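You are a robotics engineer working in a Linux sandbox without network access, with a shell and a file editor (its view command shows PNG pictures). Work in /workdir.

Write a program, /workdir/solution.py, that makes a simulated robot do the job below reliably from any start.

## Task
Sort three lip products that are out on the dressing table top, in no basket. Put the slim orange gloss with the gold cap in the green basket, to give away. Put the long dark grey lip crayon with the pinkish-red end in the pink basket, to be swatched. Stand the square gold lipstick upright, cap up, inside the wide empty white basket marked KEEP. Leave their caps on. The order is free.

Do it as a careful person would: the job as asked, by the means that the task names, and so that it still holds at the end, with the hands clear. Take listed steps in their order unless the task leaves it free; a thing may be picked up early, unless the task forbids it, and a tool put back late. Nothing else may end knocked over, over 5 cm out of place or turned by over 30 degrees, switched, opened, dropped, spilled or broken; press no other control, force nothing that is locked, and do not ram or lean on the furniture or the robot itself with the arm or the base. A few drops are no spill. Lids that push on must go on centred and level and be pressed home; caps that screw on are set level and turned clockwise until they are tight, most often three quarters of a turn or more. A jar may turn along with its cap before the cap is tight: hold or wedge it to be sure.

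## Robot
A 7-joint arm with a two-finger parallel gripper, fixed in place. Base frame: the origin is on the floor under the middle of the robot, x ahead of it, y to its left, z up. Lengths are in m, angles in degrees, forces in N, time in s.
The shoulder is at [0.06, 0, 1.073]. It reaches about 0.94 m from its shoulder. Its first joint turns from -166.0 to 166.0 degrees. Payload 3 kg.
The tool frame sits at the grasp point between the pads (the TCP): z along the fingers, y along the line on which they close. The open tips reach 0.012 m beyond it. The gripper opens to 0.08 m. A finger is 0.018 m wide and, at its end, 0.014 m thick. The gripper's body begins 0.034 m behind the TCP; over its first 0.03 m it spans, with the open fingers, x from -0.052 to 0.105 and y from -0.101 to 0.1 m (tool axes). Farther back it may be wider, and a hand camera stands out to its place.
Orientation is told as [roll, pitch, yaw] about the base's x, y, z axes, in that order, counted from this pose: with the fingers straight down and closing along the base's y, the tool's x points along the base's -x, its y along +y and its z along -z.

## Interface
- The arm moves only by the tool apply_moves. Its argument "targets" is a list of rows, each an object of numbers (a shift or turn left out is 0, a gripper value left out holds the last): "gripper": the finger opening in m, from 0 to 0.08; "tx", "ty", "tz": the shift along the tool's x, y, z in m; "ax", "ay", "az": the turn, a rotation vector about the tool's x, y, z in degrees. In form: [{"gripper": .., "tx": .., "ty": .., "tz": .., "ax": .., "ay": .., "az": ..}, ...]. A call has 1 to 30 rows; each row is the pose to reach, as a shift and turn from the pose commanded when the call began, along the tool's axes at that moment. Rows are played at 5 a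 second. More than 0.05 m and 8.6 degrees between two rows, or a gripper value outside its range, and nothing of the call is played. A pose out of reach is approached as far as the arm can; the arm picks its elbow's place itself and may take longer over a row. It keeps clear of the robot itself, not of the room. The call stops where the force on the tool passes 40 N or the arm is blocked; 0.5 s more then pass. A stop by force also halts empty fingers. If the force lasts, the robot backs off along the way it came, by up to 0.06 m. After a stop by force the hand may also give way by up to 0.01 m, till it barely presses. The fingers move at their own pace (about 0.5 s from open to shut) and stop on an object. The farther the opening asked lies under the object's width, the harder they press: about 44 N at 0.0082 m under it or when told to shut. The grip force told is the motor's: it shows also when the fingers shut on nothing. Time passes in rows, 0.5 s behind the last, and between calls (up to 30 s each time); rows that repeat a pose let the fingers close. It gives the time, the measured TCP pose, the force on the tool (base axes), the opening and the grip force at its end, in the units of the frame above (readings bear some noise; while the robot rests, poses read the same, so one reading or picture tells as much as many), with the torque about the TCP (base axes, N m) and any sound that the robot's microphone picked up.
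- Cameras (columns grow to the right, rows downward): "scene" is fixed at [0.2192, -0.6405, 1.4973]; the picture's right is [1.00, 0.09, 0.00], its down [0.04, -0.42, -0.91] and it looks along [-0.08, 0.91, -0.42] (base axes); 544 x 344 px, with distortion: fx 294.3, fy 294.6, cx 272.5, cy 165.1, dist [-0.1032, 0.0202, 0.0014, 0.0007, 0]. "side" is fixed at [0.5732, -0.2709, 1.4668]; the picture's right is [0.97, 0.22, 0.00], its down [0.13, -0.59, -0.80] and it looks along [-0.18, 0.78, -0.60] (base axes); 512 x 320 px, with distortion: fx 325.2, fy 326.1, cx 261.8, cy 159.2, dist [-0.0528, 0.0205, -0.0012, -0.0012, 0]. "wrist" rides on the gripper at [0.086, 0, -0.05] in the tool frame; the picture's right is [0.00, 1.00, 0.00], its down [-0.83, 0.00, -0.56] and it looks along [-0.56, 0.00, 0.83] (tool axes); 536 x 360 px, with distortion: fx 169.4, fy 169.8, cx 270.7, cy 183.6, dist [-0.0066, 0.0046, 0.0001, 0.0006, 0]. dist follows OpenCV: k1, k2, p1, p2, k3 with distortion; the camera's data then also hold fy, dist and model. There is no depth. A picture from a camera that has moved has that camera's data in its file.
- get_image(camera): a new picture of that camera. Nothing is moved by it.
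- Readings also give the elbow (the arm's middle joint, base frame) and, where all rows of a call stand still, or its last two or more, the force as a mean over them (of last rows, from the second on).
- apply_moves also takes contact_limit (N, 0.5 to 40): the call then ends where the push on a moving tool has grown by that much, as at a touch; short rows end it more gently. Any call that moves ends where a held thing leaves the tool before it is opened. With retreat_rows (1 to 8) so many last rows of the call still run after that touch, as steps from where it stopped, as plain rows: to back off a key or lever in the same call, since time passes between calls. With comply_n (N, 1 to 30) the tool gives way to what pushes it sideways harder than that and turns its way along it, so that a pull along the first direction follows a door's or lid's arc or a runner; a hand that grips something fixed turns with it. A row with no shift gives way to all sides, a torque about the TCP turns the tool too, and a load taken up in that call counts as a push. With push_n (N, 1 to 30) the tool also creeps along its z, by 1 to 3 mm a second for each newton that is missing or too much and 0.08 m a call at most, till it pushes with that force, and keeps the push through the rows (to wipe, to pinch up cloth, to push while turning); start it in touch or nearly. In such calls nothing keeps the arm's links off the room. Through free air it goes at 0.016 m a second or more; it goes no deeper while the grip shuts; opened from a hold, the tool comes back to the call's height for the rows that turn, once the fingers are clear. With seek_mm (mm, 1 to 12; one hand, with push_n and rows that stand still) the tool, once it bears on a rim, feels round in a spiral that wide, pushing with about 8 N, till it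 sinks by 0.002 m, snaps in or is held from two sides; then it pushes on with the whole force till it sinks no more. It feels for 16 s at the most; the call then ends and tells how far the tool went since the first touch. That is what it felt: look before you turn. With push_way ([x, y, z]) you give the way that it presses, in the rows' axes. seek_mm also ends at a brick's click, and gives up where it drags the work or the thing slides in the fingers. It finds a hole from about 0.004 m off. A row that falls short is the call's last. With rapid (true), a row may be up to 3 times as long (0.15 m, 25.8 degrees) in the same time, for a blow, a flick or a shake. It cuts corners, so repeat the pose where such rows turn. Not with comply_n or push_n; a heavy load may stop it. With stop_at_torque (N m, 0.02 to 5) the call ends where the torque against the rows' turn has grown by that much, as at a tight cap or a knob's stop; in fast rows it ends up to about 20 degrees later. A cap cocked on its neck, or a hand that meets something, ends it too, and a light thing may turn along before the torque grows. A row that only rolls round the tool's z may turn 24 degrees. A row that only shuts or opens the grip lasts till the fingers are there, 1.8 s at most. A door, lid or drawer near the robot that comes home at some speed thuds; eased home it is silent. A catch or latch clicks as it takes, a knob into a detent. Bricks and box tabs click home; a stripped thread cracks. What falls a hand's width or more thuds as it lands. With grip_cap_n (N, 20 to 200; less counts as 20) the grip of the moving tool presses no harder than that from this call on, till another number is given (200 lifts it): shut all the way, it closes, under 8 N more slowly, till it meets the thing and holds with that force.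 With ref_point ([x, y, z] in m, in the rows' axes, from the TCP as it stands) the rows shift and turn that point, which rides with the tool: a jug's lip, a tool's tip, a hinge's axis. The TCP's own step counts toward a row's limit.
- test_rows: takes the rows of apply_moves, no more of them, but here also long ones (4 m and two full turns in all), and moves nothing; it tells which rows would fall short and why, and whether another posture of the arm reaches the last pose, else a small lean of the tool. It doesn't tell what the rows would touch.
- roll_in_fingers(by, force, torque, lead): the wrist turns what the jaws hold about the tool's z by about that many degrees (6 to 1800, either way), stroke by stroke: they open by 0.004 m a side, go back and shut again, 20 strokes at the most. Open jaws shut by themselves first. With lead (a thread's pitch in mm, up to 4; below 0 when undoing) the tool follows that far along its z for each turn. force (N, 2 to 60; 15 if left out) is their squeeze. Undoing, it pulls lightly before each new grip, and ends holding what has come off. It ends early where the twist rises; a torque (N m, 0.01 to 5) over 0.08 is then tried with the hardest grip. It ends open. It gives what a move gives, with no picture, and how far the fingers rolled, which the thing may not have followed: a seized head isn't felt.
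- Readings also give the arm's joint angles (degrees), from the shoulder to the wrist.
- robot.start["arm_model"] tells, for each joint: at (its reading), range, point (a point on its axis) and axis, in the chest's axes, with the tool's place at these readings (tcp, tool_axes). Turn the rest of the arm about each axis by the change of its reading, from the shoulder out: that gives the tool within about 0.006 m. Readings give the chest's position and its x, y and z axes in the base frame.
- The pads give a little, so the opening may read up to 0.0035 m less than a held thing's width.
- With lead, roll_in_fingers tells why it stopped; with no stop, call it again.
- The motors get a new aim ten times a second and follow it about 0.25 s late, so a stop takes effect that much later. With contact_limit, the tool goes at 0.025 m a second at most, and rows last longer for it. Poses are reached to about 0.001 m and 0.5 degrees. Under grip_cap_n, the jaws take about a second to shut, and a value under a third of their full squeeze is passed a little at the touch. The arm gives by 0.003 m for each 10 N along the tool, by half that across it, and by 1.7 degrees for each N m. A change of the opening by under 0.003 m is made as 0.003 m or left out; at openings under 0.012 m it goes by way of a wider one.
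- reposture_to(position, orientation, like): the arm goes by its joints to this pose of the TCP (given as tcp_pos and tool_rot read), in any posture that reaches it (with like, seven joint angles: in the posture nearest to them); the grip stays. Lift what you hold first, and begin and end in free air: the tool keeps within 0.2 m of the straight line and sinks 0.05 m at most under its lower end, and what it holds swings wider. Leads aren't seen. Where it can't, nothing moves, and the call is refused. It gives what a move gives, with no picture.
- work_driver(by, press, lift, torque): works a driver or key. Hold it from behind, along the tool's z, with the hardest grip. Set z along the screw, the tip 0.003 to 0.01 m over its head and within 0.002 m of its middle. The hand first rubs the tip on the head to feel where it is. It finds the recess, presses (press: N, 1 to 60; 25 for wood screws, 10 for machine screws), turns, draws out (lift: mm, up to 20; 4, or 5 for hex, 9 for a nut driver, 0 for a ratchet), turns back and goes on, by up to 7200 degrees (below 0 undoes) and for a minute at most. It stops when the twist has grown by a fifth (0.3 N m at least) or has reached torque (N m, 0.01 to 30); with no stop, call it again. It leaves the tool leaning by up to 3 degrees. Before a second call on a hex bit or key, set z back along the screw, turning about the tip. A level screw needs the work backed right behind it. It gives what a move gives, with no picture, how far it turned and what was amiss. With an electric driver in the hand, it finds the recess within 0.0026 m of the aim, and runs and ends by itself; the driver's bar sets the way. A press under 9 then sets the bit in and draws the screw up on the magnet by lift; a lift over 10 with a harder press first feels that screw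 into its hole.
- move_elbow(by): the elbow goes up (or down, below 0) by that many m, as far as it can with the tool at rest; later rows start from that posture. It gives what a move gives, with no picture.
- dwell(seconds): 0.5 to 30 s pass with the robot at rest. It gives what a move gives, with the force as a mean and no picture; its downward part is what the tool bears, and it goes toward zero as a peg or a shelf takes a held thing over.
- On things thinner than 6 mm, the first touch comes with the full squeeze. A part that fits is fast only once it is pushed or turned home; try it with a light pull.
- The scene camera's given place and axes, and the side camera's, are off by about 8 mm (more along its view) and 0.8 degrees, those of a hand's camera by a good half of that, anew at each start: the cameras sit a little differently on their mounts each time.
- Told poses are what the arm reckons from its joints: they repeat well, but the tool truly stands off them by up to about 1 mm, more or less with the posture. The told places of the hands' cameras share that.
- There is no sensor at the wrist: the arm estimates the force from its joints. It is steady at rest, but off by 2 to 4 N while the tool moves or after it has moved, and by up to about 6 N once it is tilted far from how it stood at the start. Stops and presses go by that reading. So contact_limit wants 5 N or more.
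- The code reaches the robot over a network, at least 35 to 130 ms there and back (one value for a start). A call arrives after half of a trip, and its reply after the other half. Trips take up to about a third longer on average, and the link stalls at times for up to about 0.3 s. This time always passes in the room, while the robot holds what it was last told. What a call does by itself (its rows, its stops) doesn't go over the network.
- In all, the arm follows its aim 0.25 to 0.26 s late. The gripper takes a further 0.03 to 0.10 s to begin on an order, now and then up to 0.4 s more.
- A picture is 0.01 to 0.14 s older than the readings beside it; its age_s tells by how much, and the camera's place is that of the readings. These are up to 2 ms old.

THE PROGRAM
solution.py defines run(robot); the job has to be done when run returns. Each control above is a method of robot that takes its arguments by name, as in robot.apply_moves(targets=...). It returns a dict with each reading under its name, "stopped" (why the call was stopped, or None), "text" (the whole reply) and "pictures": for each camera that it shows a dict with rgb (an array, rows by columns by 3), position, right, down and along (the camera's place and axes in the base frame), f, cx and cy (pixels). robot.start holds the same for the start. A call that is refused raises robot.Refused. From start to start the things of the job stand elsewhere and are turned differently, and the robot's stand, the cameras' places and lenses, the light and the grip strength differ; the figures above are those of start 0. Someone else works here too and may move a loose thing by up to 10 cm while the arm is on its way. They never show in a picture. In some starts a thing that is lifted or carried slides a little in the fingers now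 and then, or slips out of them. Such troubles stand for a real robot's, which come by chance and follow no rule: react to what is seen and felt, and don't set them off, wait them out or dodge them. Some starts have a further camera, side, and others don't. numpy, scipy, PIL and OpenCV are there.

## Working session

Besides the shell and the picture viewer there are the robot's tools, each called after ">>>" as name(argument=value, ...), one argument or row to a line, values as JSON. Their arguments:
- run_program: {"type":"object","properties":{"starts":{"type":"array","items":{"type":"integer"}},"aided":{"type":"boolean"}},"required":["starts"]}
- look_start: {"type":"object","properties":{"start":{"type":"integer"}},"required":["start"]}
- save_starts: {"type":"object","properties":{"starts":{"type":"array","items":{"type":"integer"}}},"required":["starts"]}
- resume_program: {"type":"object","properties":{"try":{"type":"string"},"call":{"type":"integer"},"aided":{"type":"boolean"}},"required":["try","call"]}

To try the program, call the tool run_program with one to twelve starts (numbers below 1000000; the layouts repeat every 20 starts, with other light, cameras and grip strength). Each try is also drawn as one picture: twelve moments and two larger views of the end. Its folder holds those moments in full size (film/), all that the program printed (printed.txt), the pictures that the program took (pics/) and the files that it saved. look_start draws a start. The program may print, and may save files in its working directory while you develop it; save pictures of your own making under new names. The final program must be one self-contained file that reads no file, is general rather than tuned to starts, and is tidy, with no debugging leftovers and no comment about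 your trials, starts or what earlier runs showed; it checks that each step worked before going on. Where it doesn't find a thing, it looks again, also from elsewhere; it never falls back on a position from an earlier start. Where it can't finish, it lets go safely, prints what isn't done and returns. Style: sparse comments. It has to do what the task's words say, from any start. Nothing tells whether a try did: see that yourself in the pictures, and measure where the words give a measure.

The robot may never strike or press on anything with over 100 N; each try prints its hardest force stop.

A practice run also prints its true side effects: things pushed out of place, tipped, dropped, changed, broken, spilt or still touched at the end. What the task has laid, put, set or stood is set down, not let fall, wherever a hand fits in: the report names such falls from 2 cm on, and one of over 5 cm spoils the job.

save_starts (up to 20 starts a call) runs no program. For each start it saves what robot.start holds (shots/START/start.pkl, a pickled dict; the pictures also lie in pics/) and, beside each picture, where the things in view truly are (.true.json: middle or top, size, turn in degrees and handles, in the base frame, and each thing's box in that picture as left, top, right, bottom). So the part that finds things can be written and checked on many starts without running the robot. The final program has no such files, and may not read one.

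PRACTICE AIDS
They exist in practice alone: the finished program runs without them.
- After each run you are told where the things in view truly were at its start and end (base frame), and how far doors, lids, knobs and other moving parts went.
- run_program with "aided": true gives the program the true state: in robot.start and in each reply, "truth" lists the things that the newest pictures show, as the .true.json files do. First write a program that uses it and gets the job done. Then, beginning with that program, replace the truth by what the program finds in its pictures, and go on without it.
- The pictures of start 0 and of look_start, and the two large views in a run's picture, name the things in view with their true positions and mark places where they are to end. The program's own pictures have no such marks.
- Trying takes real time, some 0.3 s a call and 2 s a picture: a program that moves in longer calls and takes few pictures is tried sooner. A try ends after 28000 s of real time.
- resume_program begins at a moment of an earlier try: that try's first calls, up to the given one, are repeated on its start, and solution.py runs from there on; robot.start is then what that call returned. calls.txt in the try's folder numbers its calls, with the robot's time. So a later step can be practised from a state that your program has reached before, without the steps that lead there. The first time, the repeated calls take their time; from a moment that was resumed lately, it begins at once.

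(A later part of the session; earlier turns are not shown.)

>>> run_program(
  starts=[310,311,312,313,314,315,316,317,318,319],
  aided=false,
)

```text
start 310: the program ran to its end; ended at 214 s after 96 calls; force stops 0; side effects: none; picture: runs/031_start310/film.png
truly, at the start (base frame, m): lip gloss middle [0.294, 0.689, 0.757], turned -47.0 degrees; give away basket top [0.721, 0.403, 0.752], turned -113.0 degrees; lip crayon middle [0.381, 0.636, 0.757], turned -45.0 degrees; to swatch basket top [0.071, 0.841, 0.752], turned 10.0 degrees; square lipstick middle [0.424, 0.538, 0.765], turned -45.0 degrees; keep basket top [0.564, 0.706, 0.752], turned -45.0 degrees; square lipstick cap middle [0.424, 0.538, 0.809], turned -45.0 degrees; give away basket middle [0.721, 0.403, 0.778], turned -113.0 degrees
truly, at the end (base frame, m): lip gloss middle [0.706, 0.373, 0.76], turned -21.0 degrees; give away basket top [0.721, 0.404, 0.752], turned -113.0 degrees; lip crayon middle [0.026, 0.837, 0.76], turned -77.0 degrees; to swatch basket top [0.071, 0.84, 0.752], turned 10.0 degrees; square lipstick middle [0.554, 0.658, 0.768], turned -120.0 degrees; keep basket top [0.564, 0.706, 0.752], turned -45.0 degrees; square lipstick cap middle [0.554, 0.658, 0.811], turned -120.0 degrees; give away basket middle [0.721, 0.404, 0.778], turned -113.0 degrees; lip gloss wand cap middle [0.713, 0.392, 0.76], turned -21.0 degrees
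truly, parts that move: cooler door turns from 0 (shut) to 115 (open) degrees: 0 at the start, 0 to 0 on the way, 0 at the end; right unit top drawer slides from 0 (shut) to 400 (open) mm: 0 at the start, 0 to 0 on the way, 0 at the end; parcel scale tare button slides from 0 (shut) to 2 (open) mm: -0 at the start, -0 to -0 on the way, -0 at the end; lipstick carton flap turns from 0 (shut) to 170 (open) degrees: -0 at the start, -0 to -0 on the way, -0 at the end; lipstick carton flap turns from 0 (shut) to 170 (open) degrees: -0 at the start, -0 to -0 on the way, -0 at the end; make-up remover spray trigger turns from 0 (shut) to 20 (open) degrees: -0 at the start, -0 to -0 on the way, -0 at the end; lipstick carton flap turns from 0 (shut) to 170 (open) degrees: -0 at the start, -0 to -0 on the way, -0 at the end; lipstick twist barrel turns from 0 (shut) to 360 (open) degrees: -0 at the start, -0 to -0 on the way, -0 at the end

start 311: the program ran to its end; ended at 219 s after 104 calls; force stops 0; side effects: none; picture: runs/031_start311/film.png
truly, at the start (base frame, m): lip gloss middle [0.365, 0.618, 0.757], turned -47.0 degrees; give away basket top [0.685, 0.374, 0.752], turned -133.0 degrees; lip crayon middle [0.452, 0.565, 0.757], turned -45.0 degrees; to swatch basket top [0.175, 0.782, 0.752], turned -66.0 degrees; square lipstick middle [0.495, 0.467, 0.765], turned -45.0 degrees; keep basket top [0.635, 0.635, 0.752], turned -45.0 degrees; square lipstick cap middle [0.495, 0.467, 0.809], turned -45.0 degrees
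truly, at the end (base frame, m): lip gloss middle [0.678, 0.367, 0.76], turned -41.0 degrees; give away basket top [0.685, 0.374, 0.752], turned -133.0 degrees; lip crayon middle [0.186, 0.753, 0.76], turned 22.0 degrees; to swatch basket top [0.175, 0.782, 0.752], turned -67.0 degrees; square lipstick middle [0.607, 0.605, 0.768], turned -105.0 degrees; keep basket top [0.635, 0.635, 0.752], turned -45.0 degrees; give away basket middle [0.685, 0.374, 0.778], turned -133.0 degrees; square lipstick cap middle [0.607, 0.605, 0.811], turned -105.0 degrees; lip gloss wand cap middle [0.691, 0.382, 0.76], turned -41.0 degrees
truly, parts that move: lipstick carton flap turns from 0 (shut) to 170 (open) degrees: -0 at the start, -0 to -0 on the way, -0 at the end; lipstick carton flap turns from 0 (shut) to 170 (open) degrees: -0 at the start, -0 to -0 on the way, -0 at the end; parcel scale tare button slides from 0 (shut) to 2 (open) mm: -0 at the start, -0 to -0 on the way, -0 at the end; cooler door turns from 0 (shut) to 115 (open) degrees: 0 at the start, 0 to 0 on the way, 0 at the end; right unit top drawer slides from 0 (shut) to 400 (open) mm: 0 at the start, 0 to 0 on the way, 0 at the end; lipstick carton flap turns from 0 (shut) to 170 (open) degrees: -0 at the start, -0 to -0 on the way, -0 at the end; lipstick twist barrel turns from 0 (shut) to 360 (open) degrees: -0 at the start, -0 to -0 on the way, -0 at the end; lipstick twist barrel turns from 0 (shut) to 360 (open) degrees: -0 at the start, -0 to -0 on the way, -0 at the end

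start 312: the program ran to its end; ended at 213 s after 95 calls; force stops 0; side effects: none; picture: runs/031_start312/film.png
truly, at the start (base frame, m): lip gloss middle [0.365, 0.618, 0.757], turned -47.0 degrees; give away basket top [0.69, 0.321, 0.752], turned 148.0 degrees; lip crayon middle [0.451, 0.565, 0.757], turned -45.0 degrees; to swatch basket top [0.076, 0.823, 0.752], turned 119.0 degrees; square lipstick middle [0.495, 0.467, 0.765], turned -45.0 degrees; keep basket top [0.635, 0.635, 0.752], turned -45.0 degrees; square lipstick cap middle [0.495, 0.467, 0.809], turned -45.0 degrees; lip gloss wand cap middle [0.38, 0.632, 0.757], turned -47.0 degrees
truly, at the end (base frame, m): lip gloss middle [0.695, 0.316, 0.76], turned 57.0 degrees; give away basket top [0.69, 0.32, 0.752], turned 148.0 degrees; lip crayon middle [0.095, 0.785, 0.76], turned 29.0 degrees; to swatch basket top [0.076, 0.823, 0.752], turned 119.0 degrees; square lipstick middle [0.604, 0.605, 0.768], turned -105.0 degrees; keep basket top [0.635, 0.636, 0.752], turned -45.0 degrees; lip gloss wand cap middle [0.678, 0.327, 0.76], turned 57.0 degrees; give away basket middle [0.69, 0.32, 0.778], turned 148.0 degrees; square lipstick cap middle [0.604, 0.605, 0.811], turned -105.0 degrees
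truly, parts that move: lipstick carton flap turns from 0 (shut) to 170 (open) degrees: -0 at the start, -0 to -0 on the way, -0 at the end; lipstick carton flap turns from 0 (shut) to 170 (open) degrees: -0 at the start, -0 to -0 on the way, -0 at the end; parcel scale tare button slides from 0 (shut) to 2 (open) mm: -0 at the start, -0 to -0 on the way, -0 at the end; cooler door turns from 0 (shut) to 115 (open) degrees: 0 at the start, 0 to 0 on the way, 0 at the end; right unit top drawer slides from 0 (shut) to 400 (open) mm: 0 at the start, 0 to 0 on the way, 0 at the end; make-up remover spray trigger turns from 0 (shut) to 20 (open) degrees: -0 at the start, -0 to -0 on the way, -0 at the end; lipstick carton flap turns from 0 (shut) to 170 (open) degrees: -0 at the start, -0 to -0 on the way, -0 at the end; lipstick twist barrel turns from 0 (shut) to 360 (open) degrees: -0 at the start, -0 to -0 on the way, -0 at the end

start 313: the program ran to its end; ended at 214 s after 95 calls; force stops 0; side effects: none; picture: runs/031_start313/film.png
truly, at the start (base frame, m): lip gloss middle [0.259, 0.653, 0.757], turned -47.0 degrees; give away basket top [0.52, 0.411, 0.752], turned -68.0 degrees; lip crayon middle [0.346, 0.6, 0.757], turned -45.0 degrees; to swatch basket top [-0.004, 0.871, 0.752], turned 130.0 degrees; square lipstick middle [0.389, 0.502, 0.765], turned -45.0 degrees; keep basket top [0.529, 0.67, 0.752], turned -45.0 degrees
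truly, at the end (base frame, m): lip gloss middle [0.524, 0.394, 0.76], turned 24.0 degrees; give away basket top [0.519, 0.411, 0.752], turned -68.0 degrees; lip crayon middle [0.023, 0.835, 0.76], turned 40.0 degrees; to swatch basket top [-0.005, 0.87, 0.752], turned 130.0 degrees; square lipstick middle [0.532, 0.637, 0.768], turned -104.0 degrees; keep basket top [0.529, 0.67, 0.752], turned -45.0 degrees; give away basket middle [0.519, 0.411, 0.778], turned -68.0 degrees; lip gloss wand cap middle [0.516, 0.412, 0.76], turned 24.0 degrees; square lipstick cap middle [0.532, 0.637, 0.811], turned -104.0 degrees; keep basket middle [0.529, 0.67, 0.778], turned -45.0 degrees
truly, parts that move: lipstick carton flap turns from 0 (shut) to 170 (open) degrees: -0 at the start, -0 to -0 on the way, -0 at the end; lipstick carton flap turns from 0 (shut) to 170 (open) degrees: -0 at the start, -0 to -0 on the way, -0 at the end; parcel scale tare button slides from 0 (shut) to 2 (open) mm: -0 at the start, -0 to -0 on the way, -0 at the end; cooler door turns from 0 (shut) to 115 (open) degrees: 0 at the start, 0 to 0 on the way, 0 at the end; make-up remover spray trigger turns from 0 (shut) to 20 (open) degrees: -0 at the start, -0 to -0 on the way, -0 at the end; lipstick carton flap turns from 0 (shut) to 170 (open) degrees: -0 at the start, -0 to -0 on the way, -0 at the end; lipstick twist barrel turns from 0 (shut) to 360 (open) degrees: -0 at the start, -0 to -0 on the way, -0 at the end; lipstick twist barrel turns from 0 (shut) to 360 (open) degrees: -0 at the start, -0 to -0 on the way, -0 at the end

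start 314: the program ran to its end; ended at 212 s after 96 calls; force stops 0; side effects: none; picture: runs/031_start314/film.png
truly, at the start (base frame, m): lip gloss middle [0.224, 0.618, 0.757], turned -47.0 degrees; give away basket top [0.713, 0.344, 0.752], turned 58.0 degrees; lip crayon middle [0.31, 0.565, 0.757], turned -45.0 degrees; to swatch basket top [-0.021, 0.823, 0.752], turned -171.0 degrees; square lipstick middle [0.354, 0.467, 0.765], turned -45.0 degrees; keep basket top [0.494, 0.635, 0.752], turned -45.0 degrees; square lipstick cap middle [0.354, 0.467, 0.809], turned -45.0 degrees; lip crayon cap middle [0.338, 0.592, 0.757], turned -45.0 degrees; lip gloss wand cap middle [0.239, 0.632, 0.757], turned -47.0 degrees; keep basket middle [0.494, 0.635, 0.778], turned -45.0 degrees
truly, at the end (base frame, m): lip gloss middle [0.704, 0.333, 0.76], turned -33.0 degrees; give away basket top [0.712, 0.344, 0.752], turned 58.0 degrees; lip crayon middle [-0.047, 0.826, 0.76], turned 96.0 degrees; to swatch basket top [-0.022, 0.821, 0.752], turned -171.0 degrees; square lipstick middle [0.491, 0.635, 0.768], turned -45.0 degrees; keep basket top [0.494, 0.636, 0.752], turned -45.0 degrees; square lipstick cap middle [0.491, 0.635, 0.811], turned -45.0 degrees; keep basket middle [0.494, 0.636, 0.778], turned -45.0 degrees; give away basket middle [0.712, 0.344, 0.778], turned 58.0 degrees; lip gloss wand cap middle [0.715, 0.35, 0.76], turned -33.0 degrees
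truly, parts that move: lipstick carton flap turns from 0 (shut) to 170 (open) degrees: -0 at the start, -0 to -0 on the way, -0 at the end; lipstick carton flap turns from 0 (shut) to 170 (open) degrees: -0 at the start, -0 to -0 on the way, -0 at the end; parcel scale tare button slides from 0 (shut) to 2 (open) mm: -0 at the start, -0 to -0 on the way, -0 at the end; lipstick carton flap turns from 0 (shut) to 170 (open) degrees: -0 at the start, -0 to -0 on the way, -0 at the end; cooler door turns from 0 (shut) to 115 (open) degrees: 0 at the start, 0 to 0 on the way, 0 at the end; right unit top drawer slides from 0 (shut) to 400 (open) mm: 0 at the start, 0 to 0 on the way, 0 at the end; make-up remover spray trigger turns from 0 (shut) to 20 (open) degrees: -0 at the start, -0 to -0 on the way, -0 at the end; lipstick twist barrel turns from 0 (shut) to 360 (open) degrees: -0 at the start, -0 to -0 on the way, -0 at the end

start 315: the program ran to its end; ended at 217 s after 107 calls; force stops 0; side effects: none; picture: runs/031_start315/film.png
truly, at the start (base frame, m): lip gloss middle [0.259, 0.583, 0.757], turned -47.0 degrees; give away basket top [0.503, 0.279, 0.752], turned -97.0 degrees; lip crayon middle [0.345, 0.53, 0.757], turned -45.0 degrees; to swatch basket top [0.094, 0.682, 0.752], turned -23.0 degrees; square lipstick middle [0.389, 0.431, 0.765], turned -45.0 degrees; keep basket top [0.529, 0.6, 0.752], turned -45.0 degrees; to swatch basket middle [0.094, 0.682, 0.778], turned -23.0 degrees; lip gloss wand cap middle [0.274, 0.596, 0.757], turned -47.0 degrees; square lipstick cap middle [0.389, 0.431, 0.809], turned -45.0 degrees; lip crayon cap middle [0.373, 0.557, 0.757], turned -45.0 degrees
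truly, at the end (base frame, m): lip gloss middle [0.5, 0.269, 0.76], turned -8.0 degrees; give away basket top [0.502, 0.279, 0.752], turned -97.0 degrees; lip crayon middle [0.07, 0.679, 0.76], turned -111.0 degrees; to swatch basket top [0.094, 0.682, 0.752], turned -23.0 degrees; square lipstick middle [0.53, 0.596, 0.768], turned -46.0 degrees; keep basket top [0.529, 0.6, 0.752], turned -45.0 degrees; give away basket middle [0.502, 0.279, 0.778], turned -97.0 degrees; lip gloss wand cap middle [0.503, 0.289, 0.76], turned -8.0 degrees; square lipstick cap middle [0.53, 0.596, 0.811], turned -46.0 degrees; keep basket middle [0.529, 0.6, 0.778], turned -45.0 degrees
truly, parts that move: lipstick carton flap turns from 0 (shut) to 170 (open) degrees: -0 at the start, -0 to -0 on the way, -0 at the end; lipstick carton flap turns from 0 (shut) to 170 (open) degrees: -0 at the start, -0 to -0 on the way, -0 at the end; lipstick carton flap turns from 0 (shut) to 170 (open) degrees: -0 at the start, -0 to -0 on the way, -0 at the end; parcel scale tare button slides from 0 (shut) to 2 (open) mm: -0 at the start, -0 to -0 on the way, -0 at the end; cooler door turns from 0 (shut) to 115 (open) degrees: 0 at the start, 0 to 0 on the way, 0 at the end; right unit top drawer slides from 0 (shut) to 400 (open) mm: 0 at the start, 0 to 0 on the way, 0 at the end; make-up remover spray trigger turns from 0 (shut) to 20 (open) degrees: -0 at the start, -0 to -0 on the way, -0 at the end; lipstick twist barrel turns from 0 (shut) to 360 (open) degrees: -0 at the start, -0 to -0 on the way, -0 at the end

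start 316: the program ran to its end; ended at 213 s after 95 calls; force stops 0; side effects: none; picture: runs/031_start316/film.png
truly, at the start (base frame, m): lip gloss middle [0.259, 0.583, 0.757], turned -47.0 degrees; give away basket top [0.484, 0.287, 0.752], turned -53.0 degrees; lip crayon middle [0.345, 0.53, 0.757], turned -45.0 degrees; to swatch basket top [-0.006, 0.799, 0.752], turned 99.0 degrees; square lipstick middle [0.389, 0.431, 0.765], turned -45.0 degrees; keep basket top [0.529, 0.6, 0.752], turned -45.0 degrees; square lipstick cap middle [0.389, 0.431, 0.809], turned -45.0 degrees; give away basket middle [0.484, 0.287, 0.778], turned -53.0 degrees; lip crayon cap middle [0.373, 0.557, 0.757], turned -45.0 degrees; keep basket middle [0.529, 0.6, 0.778], turned -45.0 degrees
truly, at the end (base frame, m): lip gloss middle [0.489, 0.28, 0.76], turned 37.0 degrees; give away basket top [0.484, 0.287, 0.752], turned -53.0 degrees; lip crayon middle [-0.002, 0.772, 0.76], turned 9.0 degrees; to swatch basket top [-0.006, 0.799, 0.752], turned 99.0 degrees; square lipstick middle [0.527, 0.599, 0.768], turned -45.0 degrees; keep basket top [0.529, 0.6, 0.752], turned -45.0 degrees; give away basket middle [0.484, 0.287, 0.778], turned -53.0 degrees; lip gloss wand cap middle [0.477, 0.296, 0.76], turned 37.0 degrees; square lipstick cap middle [0.527, 0.599, 0.811], turned -45.0 degrees; keep basket middle [0.529, 0.6, 0.778], turned -45.0 degrees
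truly, parts that move: cooler door turns from 0 (shut) to 115 (open) degrees: 0 at the start, 0 to 0 on the way, 0 at the end; right unit top drawer slides from 0 (shut) to 400 (open) mm: 0 at the start, 0 to 0 on the way, 0 at the end; parcel scale tare button slides from 0 (shut) to 2 (open) mm: -0 at the start, -0 to -0 on the way, -0 at the end; lipstick carton flap turns from 0 (shut) to 170 (open) degrees: -0 at the start, -0 to -0 on the way, -0 at the end; lipstick carton flap turns from 0 (shut) to 170 (open) degrees: -0 at the start, -0 to -0 on the way, -0 at the end; lipstick twist barrel turns from 0 (shut) to 360 (open) degrees: -0 at the start, -0 to -0 on the way, -0 at the end; lipstick twist barrel turns from 0 (shut) to 360 (open) degrees: -0 at the start, -0 to -0 on the way, -0 at the end; lipstick twist barrel turns from 0 (shut) to 360 (open) degrees: -0 at the start, -0 to -0 on the way, -0 at the end

start 317: the program ran to its end; ended at 202 s after 95 calls; force stops 0; side effects: none; picture: runs/031_start317/film.png
truly, at the start (base frame, m): lip gloss middle [0.295, 0.547, 0.757], turned -47.0 degrees; give away basket top [0.579, 0.192, 0.752], turned -98.0 degrees; lip crayon middle [0.381, 0.494, 0.757], turned -45.0 degrees; to swatch basket top [0.059, 0.68, 0.752], turned -71.0 degrees; square lipstick middle [0.424, 0.396, 0.765], turned -45.0 degrees; keep basket top [0.564, 0.564, 0.752], turned -45.0 degrees; give away basket middle [0.579, 0.192, 0.778], turned -98.0 degrees; square lipstick cap middle [0.424, 0.396, 0.809], turned -45.0 degrees; lip crayon cap middle [0.408, 0.522, 0.757], turned -45.0 degrees; keep basket middle [0.564, 0.564, 0.778], turned -45.0 degrees
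truly, at the end (base frame, m): lip gloss middle [0.576, 0.179, 0.76], turned -8.0 degrees; give away basket top [0.579, 0.192, 0.752], turned -98.0 degrees; lip crayon middle [0.068, 0.653, 0.76], turned 19.0 degrees; to swatch basket top [0.059, 0.68, 0.752], turned -71.0 degrees; square lipstick middle [0.566, 0.561, 0.768], turned -45.0 degrees; keep basket top [0.564, 0.565, 0.752], turned -45.0 degrees; square lipstick cap middle [0.566, 0.561, 0.811], turned -45.0 degrees; give away basket middle [0.579, 0.192, 0.778], turned -98.0 degrees; lip gloss wand cap middle [0.579, 0.199, 0.76], turned -8.0 degrees; keep basket middle [0.564, 0.565, 0.778], turned -45.0 degrees
truly, parts that move: cooler door turns from 0 (shut) to 115 (open) degrees: 0 at the start, 0 to 0 on the way, 0 at the end; right unit top drawer slides from 0 (shut) to 400 (open) mm: 0 at the start, 0 to 0 on the way, 0 at the end; parcel scale tare button slides from 0 (shut) to 2 (open) mm: -0 at the start, -0 to -0 on the way, -0 at the end; make-up remover spray trigger turns from 0 (shut) to 20 (open) degrees: -0 at the start, -0 to -0 on the way, -0 at the end; lipstick carton flap turns from 0 (shut) to 170 (open) degrees: -0 at the start, -0 to -0 on the way, -0 at the end; lipstick carton flap turns from 0 (shut) to 170 (open) degrees: -0 at the start, -0 to -0 on the way, -0 at the end; lipstick twist barrel turns from 0 (shut) to 360 (open) degrees: -0 at the start, -0 to -0 on the way, -0 at the end; lipstick twist barrel turns from 0 (shut) to 360 (open) degrees: -0 at the start, -0 to -0 on the way, -0 at the end

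start 318: the program ran to its end; ended at 205 s after 95 calls; force stops 0; side effects: none; picture: runs/031_start318/film.png
truly, at the start (base frame, m): lip gloss middle [0.33, 0.583, 0.757], turned -47.0 degrees; give away basket top [0.803, 0.333, 0.752], turned -103.0 degrees; lip crayon middle [0.416, 0.529, 0.757], turned -45.0 degrees; to swatch basket top [0.238, 0.607, 0.752], turned -136.0 degrees; square lipstick middle [0.46, 0.431, 0.765], turned -45.0 degrees; keep basket top [0.6, 0.6, 0.752], turned -45.0 degrees; to swatch basket middle [0.238, 0.607, 0.778], turned -136.0 degrees; lip gloss wand cap middle [0.345, 0.596, 0.757], turned -47.0 degrees
truly, at the end (base frame, m): lip gloss middle [0.776, 0.271, 0.76], turned -15.0 degrees; give away basket top [0.802, 0.333, 0.752], turned -104.0 degrees; lip crayon middle [0.255, 0.625, 0.76], turned -45.0 degrees; to swatch basket top [0.238, 0.606, 0.752], turned -136.0 degrees; square lipstick middle [0.585, 0.585, 0.768], turned -90.0 degrees; keep basket top [0.6, 0.6, 0.752], turned -45.0 degrees; square lipstick cap middle [0.585, 0.585, 0.811], turned -90.0 degrees; to swatch basket middle [0.238, 0.606, 0.778], turned -136.0 degrees; keep basket middle [0.6, 0.6, 0.778], turned -45.0 degrees; lip crayon cap middle [0.283, 0.652, 0.76], turned -45.0 degrees
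truly, parts that move: lipstick carton flap turns from 0 (shut) to 170 (open) degrees: -0 at the start, -0 to -0 on the way, -0 at the end; lipstick carton flap turns from 0 (shut) to 170 (open) degrees: -0 at the start, -0 to -0 on the way, -0 at the end; parcel scale tare button slides from 0 (shut) to 2 (open) mm: -0 at the start, -0 to -0 on the way, -0 at the end; cooler door turns from 0 (shut) to 115 (open) degrees: 0 at the start, 0 to 0 on the way, 0 at the end; right unit top drawer slides from 0 (shut) to 400 (open) mm: 0 at the start, 0 to 0 on the way, 0 at the end; make-up remover spray trigger turns from 0 (shut) to 20 (open) degrees: -0 at the start, -0 to -0 on the way, -0 at the end; lipstick carton flap turns from 0 (shut) to 170 (open) degrees: -0 at the start, -0 to -0 on the way, -0 at the end

start 319: the program ran to its end; ended at 207 s after 95 calls; force stops 0; side effects: none; picture: runs/031_start319/film.png
truly, at the start (base frame, m): lip gloss middle [0.33, 0.583, 0.757], turned -47.0 degrees; give away basket top [0.715, 0.175, 0.752], turned -119.0 degrees; lip crayon middle [0.416, 0.53, 0.757], turned -45.0 degrees; to swatch basket top [0.115, 0.781, 0.752], turned 119.0 degrees; square lipstick middle [0.459, 0.432, 0.765], turned -45.0 degrees; keep basket top [0.599, 0.6, 0.752], turned -45.0 degrees; square lipstick cap middle [0.459, 0.432, 0.809], turned -45.0 degrees; give away basket middle [0.715, 0.175, 0.778], turned -119.0 degrees
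truly, at the end (base frame, m): lip gloss middle [0.707, 0.163, 0.76], turned -26.0 degrees; give away basket top [0.714, 0.175, 0.752], turned -119.0 degrees; lip crayon middle [0.128, 0.758, 0.76], turned 30.0 degrees; to swatch basket top [0.115, 0.781, 0.752], turned 119.0 degrees; square lipstick middle [0.584, 0.585, 0.768], turned -90.0 degrees; keep basket top [0.6, 0.6, 0.752], turned -45.0 degrees; square lipstick cap middle [0.584, 0.585, 0.811], turned -90.0 degrees; keep basket middle [0.6, 0.6, 0.778], turned -45.0 degrees; give away basket middle [0.714, 0.175, 0.778], turned -119.0 degrees
truly, parts that move: cooler door turns from 0 (shut) to 115 (open) degrees: 0 at the start, 0 to 0 on the way, 0 at the end; right unit top drawer slides from 0 (shut) to 400 (open) mm: 0 at the start, 0 to 0 on the way, 0 at the end; parcel scale tare button slides from 0 (shut) to 2 (open) mm: -0 at the start, -0 to -0 on the way, -0 at the end; lipstick carton flap turns from 0 (shut) to 170 (open) degrees: -0 at the start, -0 to -0 on the way, -0 at the end; lipstick carton flap turns from 0 (shut) to 170 (open) degrees: -0 at the start, -0 to -0 on the way, -0 at the end; lipstick twist barrel turns from 0 (shut) to 360 (open) degrees: -0 at the start, -0 to -0 on the way, -0 at the end; make-up remover spray trigger turns from 0 (shut) to 20 (open) degrees: -0 at the start, -0 to -0 on the way, -0 at the end; lipstick carton flap turns from 0 (shut) to 170 (open) degrees: -0 at the start, -0 to -0 on the way, -0 at the end
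```

>>> run_program(
  starts=[320,321,322,323,324,325,326,327,328,329],
  aided=false,
)

```text
start 320: the program ran to its end; ended at 202 s after 95 calls; force stops 0; side effects: none; picture: runs/032_start320/film.png
truly, at the start (base frame, m): lip gloss middle [0.259, 0.653, 0.757], turned -47.0 degrees; give away basket top [0.696, 0.327, 0.752], turned 19.0 degrees; lip crayon middle [0.345, 0.6, 0.757], turned -45.0 degrees; to swatch basket top [-0.019, 0.881, 0.752], turned 120.0 degrees; square lipstick middle [0.389, 0.502, 0.765], turned -45.0 degrees; keep basket top [0.529, 0.671, 0.752], turned -45.0 degrees; square lipstick cap middle [0.389, 0.502, 0.809], turned -45.0 degrees; lip crayon cap middle [0.373, 0.628, 0.757], turned -45.0 degrees; lip gloss wand cap middle [0.274, 0.667, 0.757], turned -47.0 degrees; keep basket middle [0.529, 0.671, 0.778], turned -45.0 degrees
truly, at the end (base frame, m): lip gloss middle [0.681, 0.322, 0.76], turned -70.0 degrees; give away basket top [0.696, 0.327, 0.752], turned 20.0 degrees; lip crayon middle [0.003, 0.84, 0.76], turned 30.0 degrees; to swatch basket top [-0.019, 0.881, 0.752], turned 120.0 degrees; square lipstick middle [0.513, 0.657, 0.768], turned -105.0 degrees; keep basket top [0.529, 0.671, 0.752], turned -45.0 degrees; give away basket middle [0.696, 0.327, 0.778], turned 20.0 degrees; square lipstick cap middle [0.513, 0.657, 0.811], turned -105.0 degrees; lip gloss wand cap middle [0.699, 0.329, 0.76], turned -70.0 degrees; keep basket middle [0.529, 0.671, 0.778], turned -45.0 degrees
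truly, parts that move: lipstick carton flap turns from 0 (shut) to 170 (open) degrees: -0 at the start, -0 to -0 on the way, -0 at the end; lipstick carton flap turns from 0 (shut) to 170 (open) degrees: -0 at the start, -0 to -0 on the way, -0 at the end; parcel scale tare button slides from 0 (shut) to 2 (open) mm: -0 at the start, -0 to -0 on the way, -0 at the end; cooler door turns from 0 (shut) to 115 (open) degrees: 0 at the start, 0 to 0 on the way, 0 at the end; right unit top drawer slides from 0 (shut) to 400 (open) mm: 0 at the start, 0 to 0 on the way, 0 at the end; make-up remover spray trigger turns from 0 (shut) to 20 (open) degrees: -0 at the start, -0 to -0 on the way, -0 at the end; lipstick carton flap turns from 0 (shut) to 170 (open) degrees: -0 at the start, -0 to -0 on the way, -0 at the end; lipstick twist barrel turns from 0 (shut) to 360 (open) degrees: -0 at the start, -0 to -0 on the way, -0 at the end

start 321: the program ran to its end; ended at 205 s after 96 calls; force stops 0; side effects: none; picture: runs/032_start321/film.png
truly, at the start (base frame, m): lip gloss middle [0.295, 0.689, 0.757], turned -47.0 degrees; give away basket top [0.635, 0.413, 0.752], turned -141.0 degrees; lip crayon middle [0.381, 0.636, 0.757], turned -45.0 degrees; to swatch basket top [0.167, 0.774, 0.752], turned -147.0 degrees; square lipstick middle [0.424, 0.537, 0.765], turned -45.0 degrees; keep basket top [0.564, 0.706, 0.752], turned -45.0 degrees; give away basket middle [0.635, 0.413, 0.778], turned -141.0 degrees; square lipstick cap middle [0.424, 0.537, 0.809], turned -45.0 degrees
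truly, at the end (base frame, m): lip gloss middle [0.609, 0.394, 0.76], turned -50.0 degrees; give away basket top [0.635, 0.413, 0.752], turned -141.0 degrees; lip crayon middle [0.146, 0.76, 0.76], turned 123.0 degrees; to swatch basket top [0.167, 0.774, 0.752], turned -147.0 degrees; square lipstick middle [0.554, 0.66, 0.768], turned -120.0 degrees; keep basket top [0.565, 0.706, 0.752], turned -45.0 degrees; give away basket middle [0.635, 0.413, 0.778], turned -141.0 degrees; lip gloss wand cap middle [0.624, 0.407, 0.76], turned -50.0 degrees; square lipstick cap middle [0.554, 0.66, 0.811], turned -120.0 degrees
truly, parts that move: cooler door turns from 0 (shut) to 115 (open) degrees: 0 at the start, 0 to 0 on the way, 0 at the end; right unit top drawer slides from 0 (shut) to 400 (open) mm: 0 at the start, 0 to 0 on the way, 0 at the end; parcel scale tare button slides from 0 (shut) to 2 (open) mm: -0 at the start, -0 to -0 on the way, -0 at the end; lipstick carton flap turns from 0 (shut) to 170 (open) degrees: -0 at the start, -0 to -0 on the way, -0 at the end; lipstick carton flap turns from 0 (shut) to 170 (open) degrees: -0 at the start, -0 to -0 on the way, -0 at the end; make-up remover spray trigger turns from 0 (shut) to 20 (open) degrees: -0 at the start, -0 to -0 on the way, -0 at the end; lipstick carton flap turns from 0 (shut) to 170 (open) degrees: -0 at the start, -0 to -0 on the way, -0 at the end; right unit second drawer slides from 0 (shut) to 400 (open) mm: 0 at the start, 0 to 0 on the way, 0 at the end

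start 322: the program ran to its end; ended at 204 s after 95 calls; force stops 0; side effects: none; picture: runs/032_start322/film.png
truly, at the start (base frame, m): lip gloss middle [0.365, 0.618, 0.757], turned -47.0 degrees; give away basket top [0.645, 0.246, 0.752], turned 138.0 degrees; lip crayon middle [0.451, 0.565, 0.757], turned -45.0 degrees; to swatch basket top [0.167, 0.759, 0.752], turned -31.0 degrees; square lipstick middle [0.495, 0.467, 0.765], turned -45.0 degrees; keep basket top [0.635, 0.635, 0.752], turned -45.0 degrees; give away basket middle [0.645, 0.246, 0.778], turned 138.0 degrees; square lipstick cap middle [0.495, 0.467, 0.809], turned -45.0 degrees
truly, at the end (base frame, m): lip gloss middle [0.65, 0.24, 0.76], turned 47.0 degrees; give away basket top [0.644, 0.246, 0.752], turned 138.0 degrees; lip crayon middle [0.192, 0.743, 0.76], turned 58.0 degrees; to swatch basket top [0.167, 0.759, 0.752], turned -31.0 degrees; square lipstick middle [0.606, 0.604, 0.768], turned -106.0 degrees; keep basket top [0.635, 0.635, 0.752], turned -45.0 degrees; lip gloss wand cap middle [0.635, 0.254, 0.76], turned 47.0 degrees; give away basket middle [0.644, 0.246, 0.778], turned 138.0 degrees; square lipstick cap middle [0.606, 0.604, 0.811], turned -106.0 degrees
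truly, parts that move: cooler door turns from 0 (shut) to 115 (open) degrees: 0 at the start, 0 to 0 on the way, 0 at the end; right unit top drawer slides from 0 (shut) to 400 (open) mm: 0 at the start, 0 to 0 on the way, 0 at the end; parcel scale tare button slides from 0 (shut) to 2 (open) mm: -0 at the start, -0 to -0 on the way, -0 at the end; lipstick carton flap turns from 0 (shut) to 170 (open) degrees: -0 at the start, -0 to -0 on the way, -0 at the end; lipstick carton flap turns from 0 (shut) to 170 (open) degrees: -0 at the start, -0 to -0 on the way, -0 at the end; make-up remover spray trigger turns from 0 (shut) to 20 (open) degrees: -0 at the start, -0 to -0 on the way, -0 at the end; lipstick carton flap turns from 0 (shut) to 170 (open) degrees: -0 at the start, -0 to -0 on the way, -0 at the end; lipstick twist barrel turns from 0 (shut) to 360 (open) degrees: -0 at the start, -0 to -0 on the way, -0 at the end

start 323: the program ran to its end; ended at 255 s after 127 calls; force stops 0; side effects: none; picture: runs/032_start323/film.png
truly, at the start (base frame, m): lip gloss middle [0.259, 0.653, 0.757], turned -47.0 degrees; give away basket top [0.74, 0.372, 0.752], turned -49.0 degrees; lip crayon middle [0.345, 0.6, 0.757], turned -45.0 degrees; to swatch basket top [0.092, 0.774, 0.752], turned 2.0 degrees; square lipstick middle [0.389, 0.502, 0.765], turned -45.0 degrees; keep basket top [0.529, 0.671, 0.752], turned -45.0 degrees; square lipstick cap middle [0.389, 0.502, 0.809], turned -45.0 degrees; lip gloss wand cap middle [0.274, 0.667, 0.757], turned -47.0 degrees; lip crayon cap middle [0.373, 0.628, 0.757], turned -45.0 degrees
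truly, at the end (base frame, m): lip gloss middle [0.731, 0.381, 0.76], turned -140.0 degrees; give away basket top [0.741, 0.37, 0.752], turned -49.0 degrees; lip crayon middle [0.07, 0.771, 0.76], turned 92.0 degrees; to swatch basket top [0.092, 0.773, 0.752], turned 2.0 degrees; square lipstick middle [0.533, 0.637, 0.768], turned -105.0 degrees; keep basket top [0.529, 0.671, 0.752], turned -45.0 degrees; square lipstick cap middle [0.533, 0.637, 0.811], turned -105.0 degrees; give away basket middle [0.741, 0.37, 0.778], turned -49.0 degrees; keep basket middle [0.529, 0.671, 0.778], turned -45.0 degrees; lip gloss wand cap middle [0.744, 0.366, 0.76], turned -140.0 degrees
truly, parts that move: lipstick carton flap turns from 0 (shut) to 170 (open) degrees: -0 at the start, -0 to -0 on the way, -0 at the end; lipstick carton flap turns from 0 (shut) to 170 (open) degrees: -0 at the start, -0 to -0 on the way, -0 at the end; parcel scale tare button slides from 0 (shut) to 2 (open) mm: -0 at the start, -0 to -0 on the way, -0 at the end; cooler door turns from 0 (shut) to 115 (open) degrees: 0 at the start, 0 to 0 on the way, 0 at the end; make-up remover spray trigger turns from 0 (shut) to 20 (open) degrees: -0 at the start, -0 to -0 on the way, -0 at the end; lipstick carton flap turns from 0 (shut) to 170 (open) degrees: -0 at the start, -0 to -0 on the way, -0 at the end; lipstick twist barrel turns from 0 (shut) to 360 (open) degrees: -0 at the start, -0 to -0 on the way, -0 at the end; lipstick twist barrel turns from 0 (shut) to 360 (open) degrees: -0 at the start, -0 to -0 on the way, -0 at the end
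The orange gloss: stopped in row 4: the held thing left the tool; the commanded pose is now the measured one.

start 324: the program ran to its end; ended at 195 s after 95 calls; force stops 0; side effects: none; picture: runs/032_start324/film.png
truly, at the start (base frame, m): lip gloss middle [0.295, 0.618, 0.757], turned -47.0 degrees; give away basket top [0.722, 0.353, 0.752], turned 49.0 degrees; lip crayon middle [0.381, 0.565, 0.757], turned -45.0 degrees; to swatch basket top [0.034, 0.734, 0.752], turned 133.0 degrees; square lipstick middle [0.424, 0.467, 0.765], turned -45.0 degrees; keep basket top [0.564, 0.635, 0.752], turned -45.0 degrees; square lipstick cap middle [0.424, 0.467, 0.809], turned -45.0 degrees; lip gloss wand cap middle [0.309, 0.632, 0.757], turned -47.0 degrees; to swatch basket middle [0.034, 0.734, 0.778], turned 133.0 degrees; lip crayon cap middle [0.408, 0.593, 0.757], turned -45.0 degrees; round liquid lipstick middle [0.316, 0.809, 0.758], turned -94.0 degrees
truly, at the end (base frame, m): lip gloss middle [0.713, 0.346, 0.76], turned -41.0 degrees; give away basket top [0.721, 0.354, 0.752], turned 49.0 degrees; lip crayon middle [0.052, 0.712, 0.76], turned 42.0 degrees; to swatch basket top [0.033, 0.733, 0.752], turned 132.0 degrees; square lipstick middle [0.547, 0.619, 0.768], turned -105.0 degrees; keep basket top [0.564, 0.636, 0.752], turned -45.0 degrees; square lipstick cap middle [0.547, 0.619, 0.811], turned -105.0 degrees; give away basket middle [0.721, 0.354, 0.778], turned 49.0 degrees; keep basket middle [0.564, 0.636, 0.778], turned -45.0 degrees; lip gloss wand cap middle [0.726, 0.362, 0.76], turned -41.0 degrees
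truly, parts that move: lipstick carton flap turns from 0 (shut) to 170 (open) degrees: -0 at the start, -0 to -0 on the way, -0 at the end; lipstick carton flap turns from 0 (shut) to 170 (open) degrees: -0 at the start, -0 to -0 on the way, -0 at the end; parcel scale tare button slides from 0 (shut) to 2 (open) mm: -0 at the start, -0 to -0 on the way, -0 at the end; cooler door turns from 0 (shut) to 115 (open) degrees: 0 at the start, 0 to 0 on the way, 0 at the end; right unit top drawer slides from 0 (shut) to 400 (open) mm: 0 at the start, 0 to 0 on the way, 0 at the end; make-up remover spray trigger turns from 0 (shut) to 20 (open) degrees: -0 at the start, -0 to -0 on the way, -0 at the end; lipstick carton flap turns from 0 (shut) to 170 (open) degrees: -0 at the start, -0 to -0 on the way, -0 at the end; lipstick twist barrel turns from 0 (shut) to 360 (open) degrees: -0 at the start, -0 to -0 on the way, -0 at the end

start 325: the program ran to its end; ended at 202 s after 95 calls; force stops 0; side effects: none; picture: runs/032_start325/film.png
truly, at the start (base frame, m): lip gloss middle [0.259, 0.653, 0.757], turned -47.0 degrees; give away basket top [0.638, 0.326, 0.752], turned -178.0 degrees; lip crayon middle [0.345, 0.6, 0.757], turned -45.0 degrees; to swatch basket top [0.077, 0.742, 0.752], turned 130.0 degrees; square lipstick middle [0.389, 0.502, 0.765], turned -45.0 degrees; keep basket top [0.529, 0.671, 0.752], turned -45.0 degrees; to swatch basket middle [0.077, 0.742, 0.778], turned 130.0 degrees
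truly, at the end (base frame, m): lip gloss middle [0.626, 0.325, 0.76], turned -88.0 degrees; give away basket top [0.639, 0.326, 0.752], turned -178.0 degrees; lip crayon middle [0.093, 0.719, 0.76], turned 41.0 degrees; to swatch basket top [0.076, 0.741, 0.752], turned 130.0 degrees; square lipstick middle [0.532, 0.636, 0.768], turned -105.0 degrees; keep basket top [0.529, 0.671, 0.752], turned -45.0 degrees; give away basket middle [0.639, 0.326, 0.778], turned -178.0 degrees; square lipstick cap middle [0.532, 0.636, 0.811], turned -105.0 degrees; lip gloss wand cap middle [0.647, 0.325, 0.76], turned -88.0 degrees; keep basket middle [0.529, 0.671, 0.778], turned -45.0 degrees
truly, parts that move: lipstick carton flap turns from 0 (shut) to 170 (open) degrees: -0 at the start, -0 to -0 on the way, -0 at the end; lipstick carton flap turns from 0 (shut) to 170 (open) degrees: -0 at the start, -0 to -0 on the way, -0 at the end; parcel scale tare button slides from 0 (shut) to 2 (open) mm: -0 at the start, -0 to -0 on the way, -0 at the end; cooler door turns from 0 (shut) to 115 (open) degrees: 0 at the start, 0 to 0 on the way, 0 at the end; right unit top drawer slides from 0 (shut) to 400 (open) mm: 0 at the start, 0 to 0 on the way, 0 at the end; make-up remover spray trigger turns from 0 (shut) to 20 (open) degrees: -0 at the start, -0 to -0 on the way, -0 at the end; lipstick carton flap turns from 0 (shut) to 170 (open) degrees: -0 at the start, -0 to -0 on the way, -0 at the end; lipstick twist barrel turns from 0 (shut) to 360 (open) degrees: -0 at the start, -0 to -0 on the way, -0 at the end

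start 326: the program ran to its end; ended at 203 s after 95 calls; force stops 0; side effects: none; picture: runs/032_start326/film.png
truly, at the start (base frame, m): lip gloss middle [0.259, 0.583, 0.757], turned -47.0 degrees; give away basket top [0.661, 0.268, 0.752], turned 18.0 degrees; lip crayon middle [0.346, 0.529, 0.757], turned -45.0 degrees; to swatch basket top [0.093, 0.677, 0.752], turned 119.0 degrees; square lipstick middle [0.389, 0.431, 0.765], turned -45.0 degrees; keep basket top [0.529, 0.6, 0.752], turned -45.0 degrees; to swatch basket middle [0.093, 0.677, 0.778], turned 119.0 degrees
truly, at the end (base frame, m): lip gloss middle [0.646, 0.263, 0.76], turned -71.0 degrees; give away basket top [0.661, 0.268, 0.752], turned 18.0 degrees; lip crayon middle [0.105, 0.649, 0.76], turned 29.0 degrees; to swatch basket top [0.092, 0.676, 0.752], turned 119.0 degrees; square lipstick middle [0.528, 0.598, 0.768], turned -44.0 degrees; keep basket top [0.529, 0.6, 0.752], turned -45.0 degrees; square lipstick cap middle [0.528, 0.598, 0.811], turned -44.0 degrees; give away basket middle [0.661, 0.268, 0.778], turned 18.0 degrees; keep basket middle [0.529, 0.6, 0.778], turned -45.0 degrees; lip gloss wand cap middle [0.665, 0.27, 0.76], turned -71.0 degrees
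truly, parts that move: lipstick carton flap turns from 0 (shut) to 170 (open) degrees: -0 at the start, -0 to -0 on the way, -0 at the end; lipstick carton flap turns from 0 (shut) to 170 (open) degrees: -0 at the start, -0 to -0 on the way, -0 at the end; parcel scale tare button slides from 0 (shut) to 2 (open) mm: -0 at the start, -0 to -0 on the way, -0 at the end; cooler door turns from 0 (shut) to 115 (open) degrees: 0 at the start, 0 to 0 on the way, 0 at the end; make-up remover spray trigger turns from 0 (shut) to 20 (open) degrees: -0 at the start, -0 to -0 on the way, -0 at the end; lipstick carton flap turns from 0 (shut) to 170 (open) degrees: -0 at the start, -0 to -0 on the way, -0 at the end; lipstick twist barrel turns from 0 (shut) to 360 (open) degrees: -0 at the start, -0 to -0 on the way, -0 at the end

start 327: the program ran to its end; ended at 207 s after 96 calls; force stops 0; side effects: none; picture: runs/032_start327/film.png
truly, at the start (base frame, m): lip gloss middle [0.259, 0.583, 0.757], turned -47.0 degrees; give away basket top [0.625, 0.265, 0.752], turned 8.0 degrees; lip crayon middle [0.345, 0.53, 0.757], turned -45.0 degrees; to swatch basket top [0.059, 0.727, 0.752], turned 25.0 degrees; square lipstick middle [0.389, 0.431, 0.765], turned -45.0 degrees; keep basket top [0.529, 0.6, 0.752], turned -45.0 degrees; square lipstick cap middle [0.389, 0.431, 0.809], turned -45.0 degrees; lip crayon cap middle [0.373, 0.557, 0.757], turned -45.0 degrees; give away basket middle [0.625, 0.265, 0.778], turned 8.0 degrees; keep basket middle [0.529, 0.6, 0.778], turned -45.0 degrees; lip gloss wand cap middle [0.274, 0.596, 0.757], turned -47.0 degrees
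truly, at the end (base frame, m): lip gloss middle [0.606, 0.263, 0.76], turned -82.0 degrees; give away basket top [0.625, 0.265, 0.752], turned 9.0 degrees; lip crayon middle [0.038, 0.716, 0.76], turned 116.0 degrees; to swatch basket top [0.059, 0.727, 0.752], turned 25.0 degrees; square lipstick middle [0.525, 0.602, 0.768], turned -44.0 degrees; keep basket top [0.529, 0.6, 0.752], turned -45.0 degrees; give away basket middle [0.625, 0.265, 0.778], turned 9.0 degrees; square lipstick cap middle [0.525, 0.602, 0.811], turned -44.0 degrees; lip gloss wand cap middle [0.626, 0.266, 0.76], turned -82.0 degrees; keep basket middle [0.529, 0.6, 0.778], turned -45.0 degrees
truly, parts that move: cooler door turns from 0 (shut) to 115 (open) degrees: 0 at the start, 0 to 0 on the way, 0 at the end; right unit top drawer slides from 0 (shut) to 400 (open) mm: 0 at the start, 0 to 0 on the way, 0 at the end; parcel scale tare button slides from 0 (shut) to 2 (open) mm: -0 at the start, -0 to -0 on the way, -0 at the end; lipstick carton flap turns from 0 (shut) to 170 (open) degrees: -0 at the start, -0 to -0 on the way, -0 at the end; lipstick carton flap turns from 0 (shut) to 170 (open) degrees: -0 at the start, -0 to -0 on the way, -0 at the end; lipstick twist barrel turns from 0 (shut) to 360 (open) degrees: -0 at the start, -0 to -0 on the way, -0 at the end; lipstick twist barrel turns from 0 (shut) to 360 (open) degrees: -0 at the start, -0 to -0 on the way, -0 at the end; lipstick twist barrel turns from 0 (shut) to 360 (open) degrees: -0 at the start, -0 to -0 on the way, -0 at the end

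start 328: the program ran to its end; ended at 210 s after 103 calls; force stops 0; side effects: none; picture: runs/032_start328/film.png
truly, at the start (base frame, m): lip gloss middle [0.33, 0.654, 0.757], turned -47.0 degrees; give away basket top [0.643, 0.333, 0.752], turned -39.0 degrees; lip crayon middle [0.416, 0.6, 0.757], turned -45.0 degrees; to swatch basket top [0.13, 0.829, 0.752], turned 112.0 degrees; square lipstick middle [0.459, 0.502, 0.765], turned -45.0 degrees; keep basket top [0.599, 0.671, 0.752], turned -45.0 degrees; square lipstick cap middle [0.459, 0.502, 0.809], turned -45.0 degrees; lip crayon cap middle [0.444, 0.628, 0.757], turned -45.0 degrees; lip gloss wand cap middle [0.345, 0.667, 0.757], turned -47.0 degrees
truly, at the end (base frame, m): lip gloss middle [0.654, 0.324, 0.76], turned 51.0 degrees; give away basket top [0.643, 0.333, 0.752], turned -39.0 degrees; lip crayon middle [0.145, 0.792, 0.76], turned 22.0 degrees; to swatch basket top [0.13, 0.829, 0.752], turned 112.0 degrees; square lipstick middle [0.583, 0.655, 0.768], turned -106.0 degrees; keep basket top [0.599, 0.671, 0.752], turned -45.0 degrees; lip gloss wand cap middle [0.638, 0.336, 0.76], turned 51.0 degrees; give away basket middle [0.643, 0.333, 0.778], turned -39.0 degrees; square lipstick cap middle [0.583, 0.655, 0.811], turned -106.0 degrees
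truly, parts that move: lipstick carton flap turns from 0 (shut) to 170 (open) degrees: -0 at the start, -0 to -0 on the way, -0 at the end; lipstick carton flap turns from 0 (shut) to 170 (open) degrees: -0 at the start, -0 to -0 on the way, -0 at the end; lipstick carton flap turns from 0 (shut) to 170 (open) degrees: -0 at the start, -0 to -0 on the way, -0 at the end; parcel scale tare button slides from 0 (shut) to 2 (open) mm: -0 at the start, -0 to -0 on the way, -0 at the end; cooler door turns from 0 (shut) to 115 (open) degrees: 0 at the start, 0 to 0 on the way, 0 at the end; right unit top drawer slides from 0 (shut) to 400 (open) mm: 0 at the start, 0 to 0 on the way, 0 at the end; make-up remover spray trigger turns from 0 (shut) to 20 (open) degrees: -0 at the start, -0 to -0 on the way, -0 at the end; lipstick twist barrel turns from 0 (shut) to 360 (open) degrees: -0 at the start, -0 to -0 on the way, -0 at the end

start 329: the program ran to its end; ended at 256 s after 121 calls; force stops 0; side effects: none; picture: runs/032_start329/film.png
truly, at the start (base frame, m): lip gloss middle [0.365, 0.618, 0.757], turned -47.0 degrees; give away basket top [0.747, 0.22, 0.752], turned 65.0 degrees; lip crayon middle [0.451, 0.565, 0.757], turned -45.0 degrees; to swatch basket top [0.149, 0.767, 0.752], turned -1.0 degrees; square lipstick middle [0.495, 0.467, 0.765], turned -45.0 degrees; keep basket top [0.674, 0.523, 0.752], turned 113.0 degrees; square lipstick cap middle [0.495, 0.467, 0.809], turned -45.0 degrees; give away basket middle [0.747, 0.22, 0.778], turned 65.0 degrees; keep basket middle [0.674, 0.523, 0.778], turned 113.0 degrees; lip crayon cap middle [0.479, 0.593, 0.757], turned -45.0 degrees
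truly, at the end (base frame, m): lip gloss middle [0.74, 0.208, 0.76], turned -23.0 degrees; give away basket top [0.747, 0.22, 0.752], turned 65.0 degrees; lip crayon middle [0.127, 0.767, 0.76], turned 89.0 degrees; to swatch basket top [0.149, 0.767, 0.752], turned -1.0 degrees; square lipstick middle [0.655, 0.513, 0.768], turned -97.0 degrees; keep basket top [0.674, 0.523, 0.752], turned 113.0 degrees; square lipstick cap middle [0.655, 0.513, 0.811], turned -97.0 degrees; keep basket middle [0.674, 0.523, 0.778], turned 113.0 degrees
truly, parts that move: cooler door turns from 0 (shut) to 115 (open) degrees: 0 at the start, 0 to 0 on the way, 0 at the end; right unit top drawer slides from 0 (shut) to 400 (open) mm: 0 at the start, 0 to 0 on the way, 0 at the end; parcel scale tare button slides from 0 (shut) to 2 (open) mm: -0 at the start, -0 to -0 on the way, -0 at the end; lipstick carton flap turns from 0 (shut) to 170 (open) degrees: -0 at the start, -0 to -0 on the way, -0 at the end; lipstick carton flap turns from 0 (shut) to 170 (open) degrees: -0 at the start, -0 to -0 on the way, -0 at the end; lipstick carton flap turns from 0 (shut) to 170 (open) degrees: -0 at the start, -0 to -0 on the way, -0 at the end; lipstick twist barrel turns from 0 (shut) to 360 (open) degrees: -0 at the start, -0 to -0 on the way, -0 at the end; lipstick twist barrel turns from 0 (shut) to 360 (open) degrees: -0 at the start, -0 to -0 on the way, -0 at the end
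The dark grey lip crayon: stopped in row 3: the held thing left the tool; the commanded pose is now the measured one.
```

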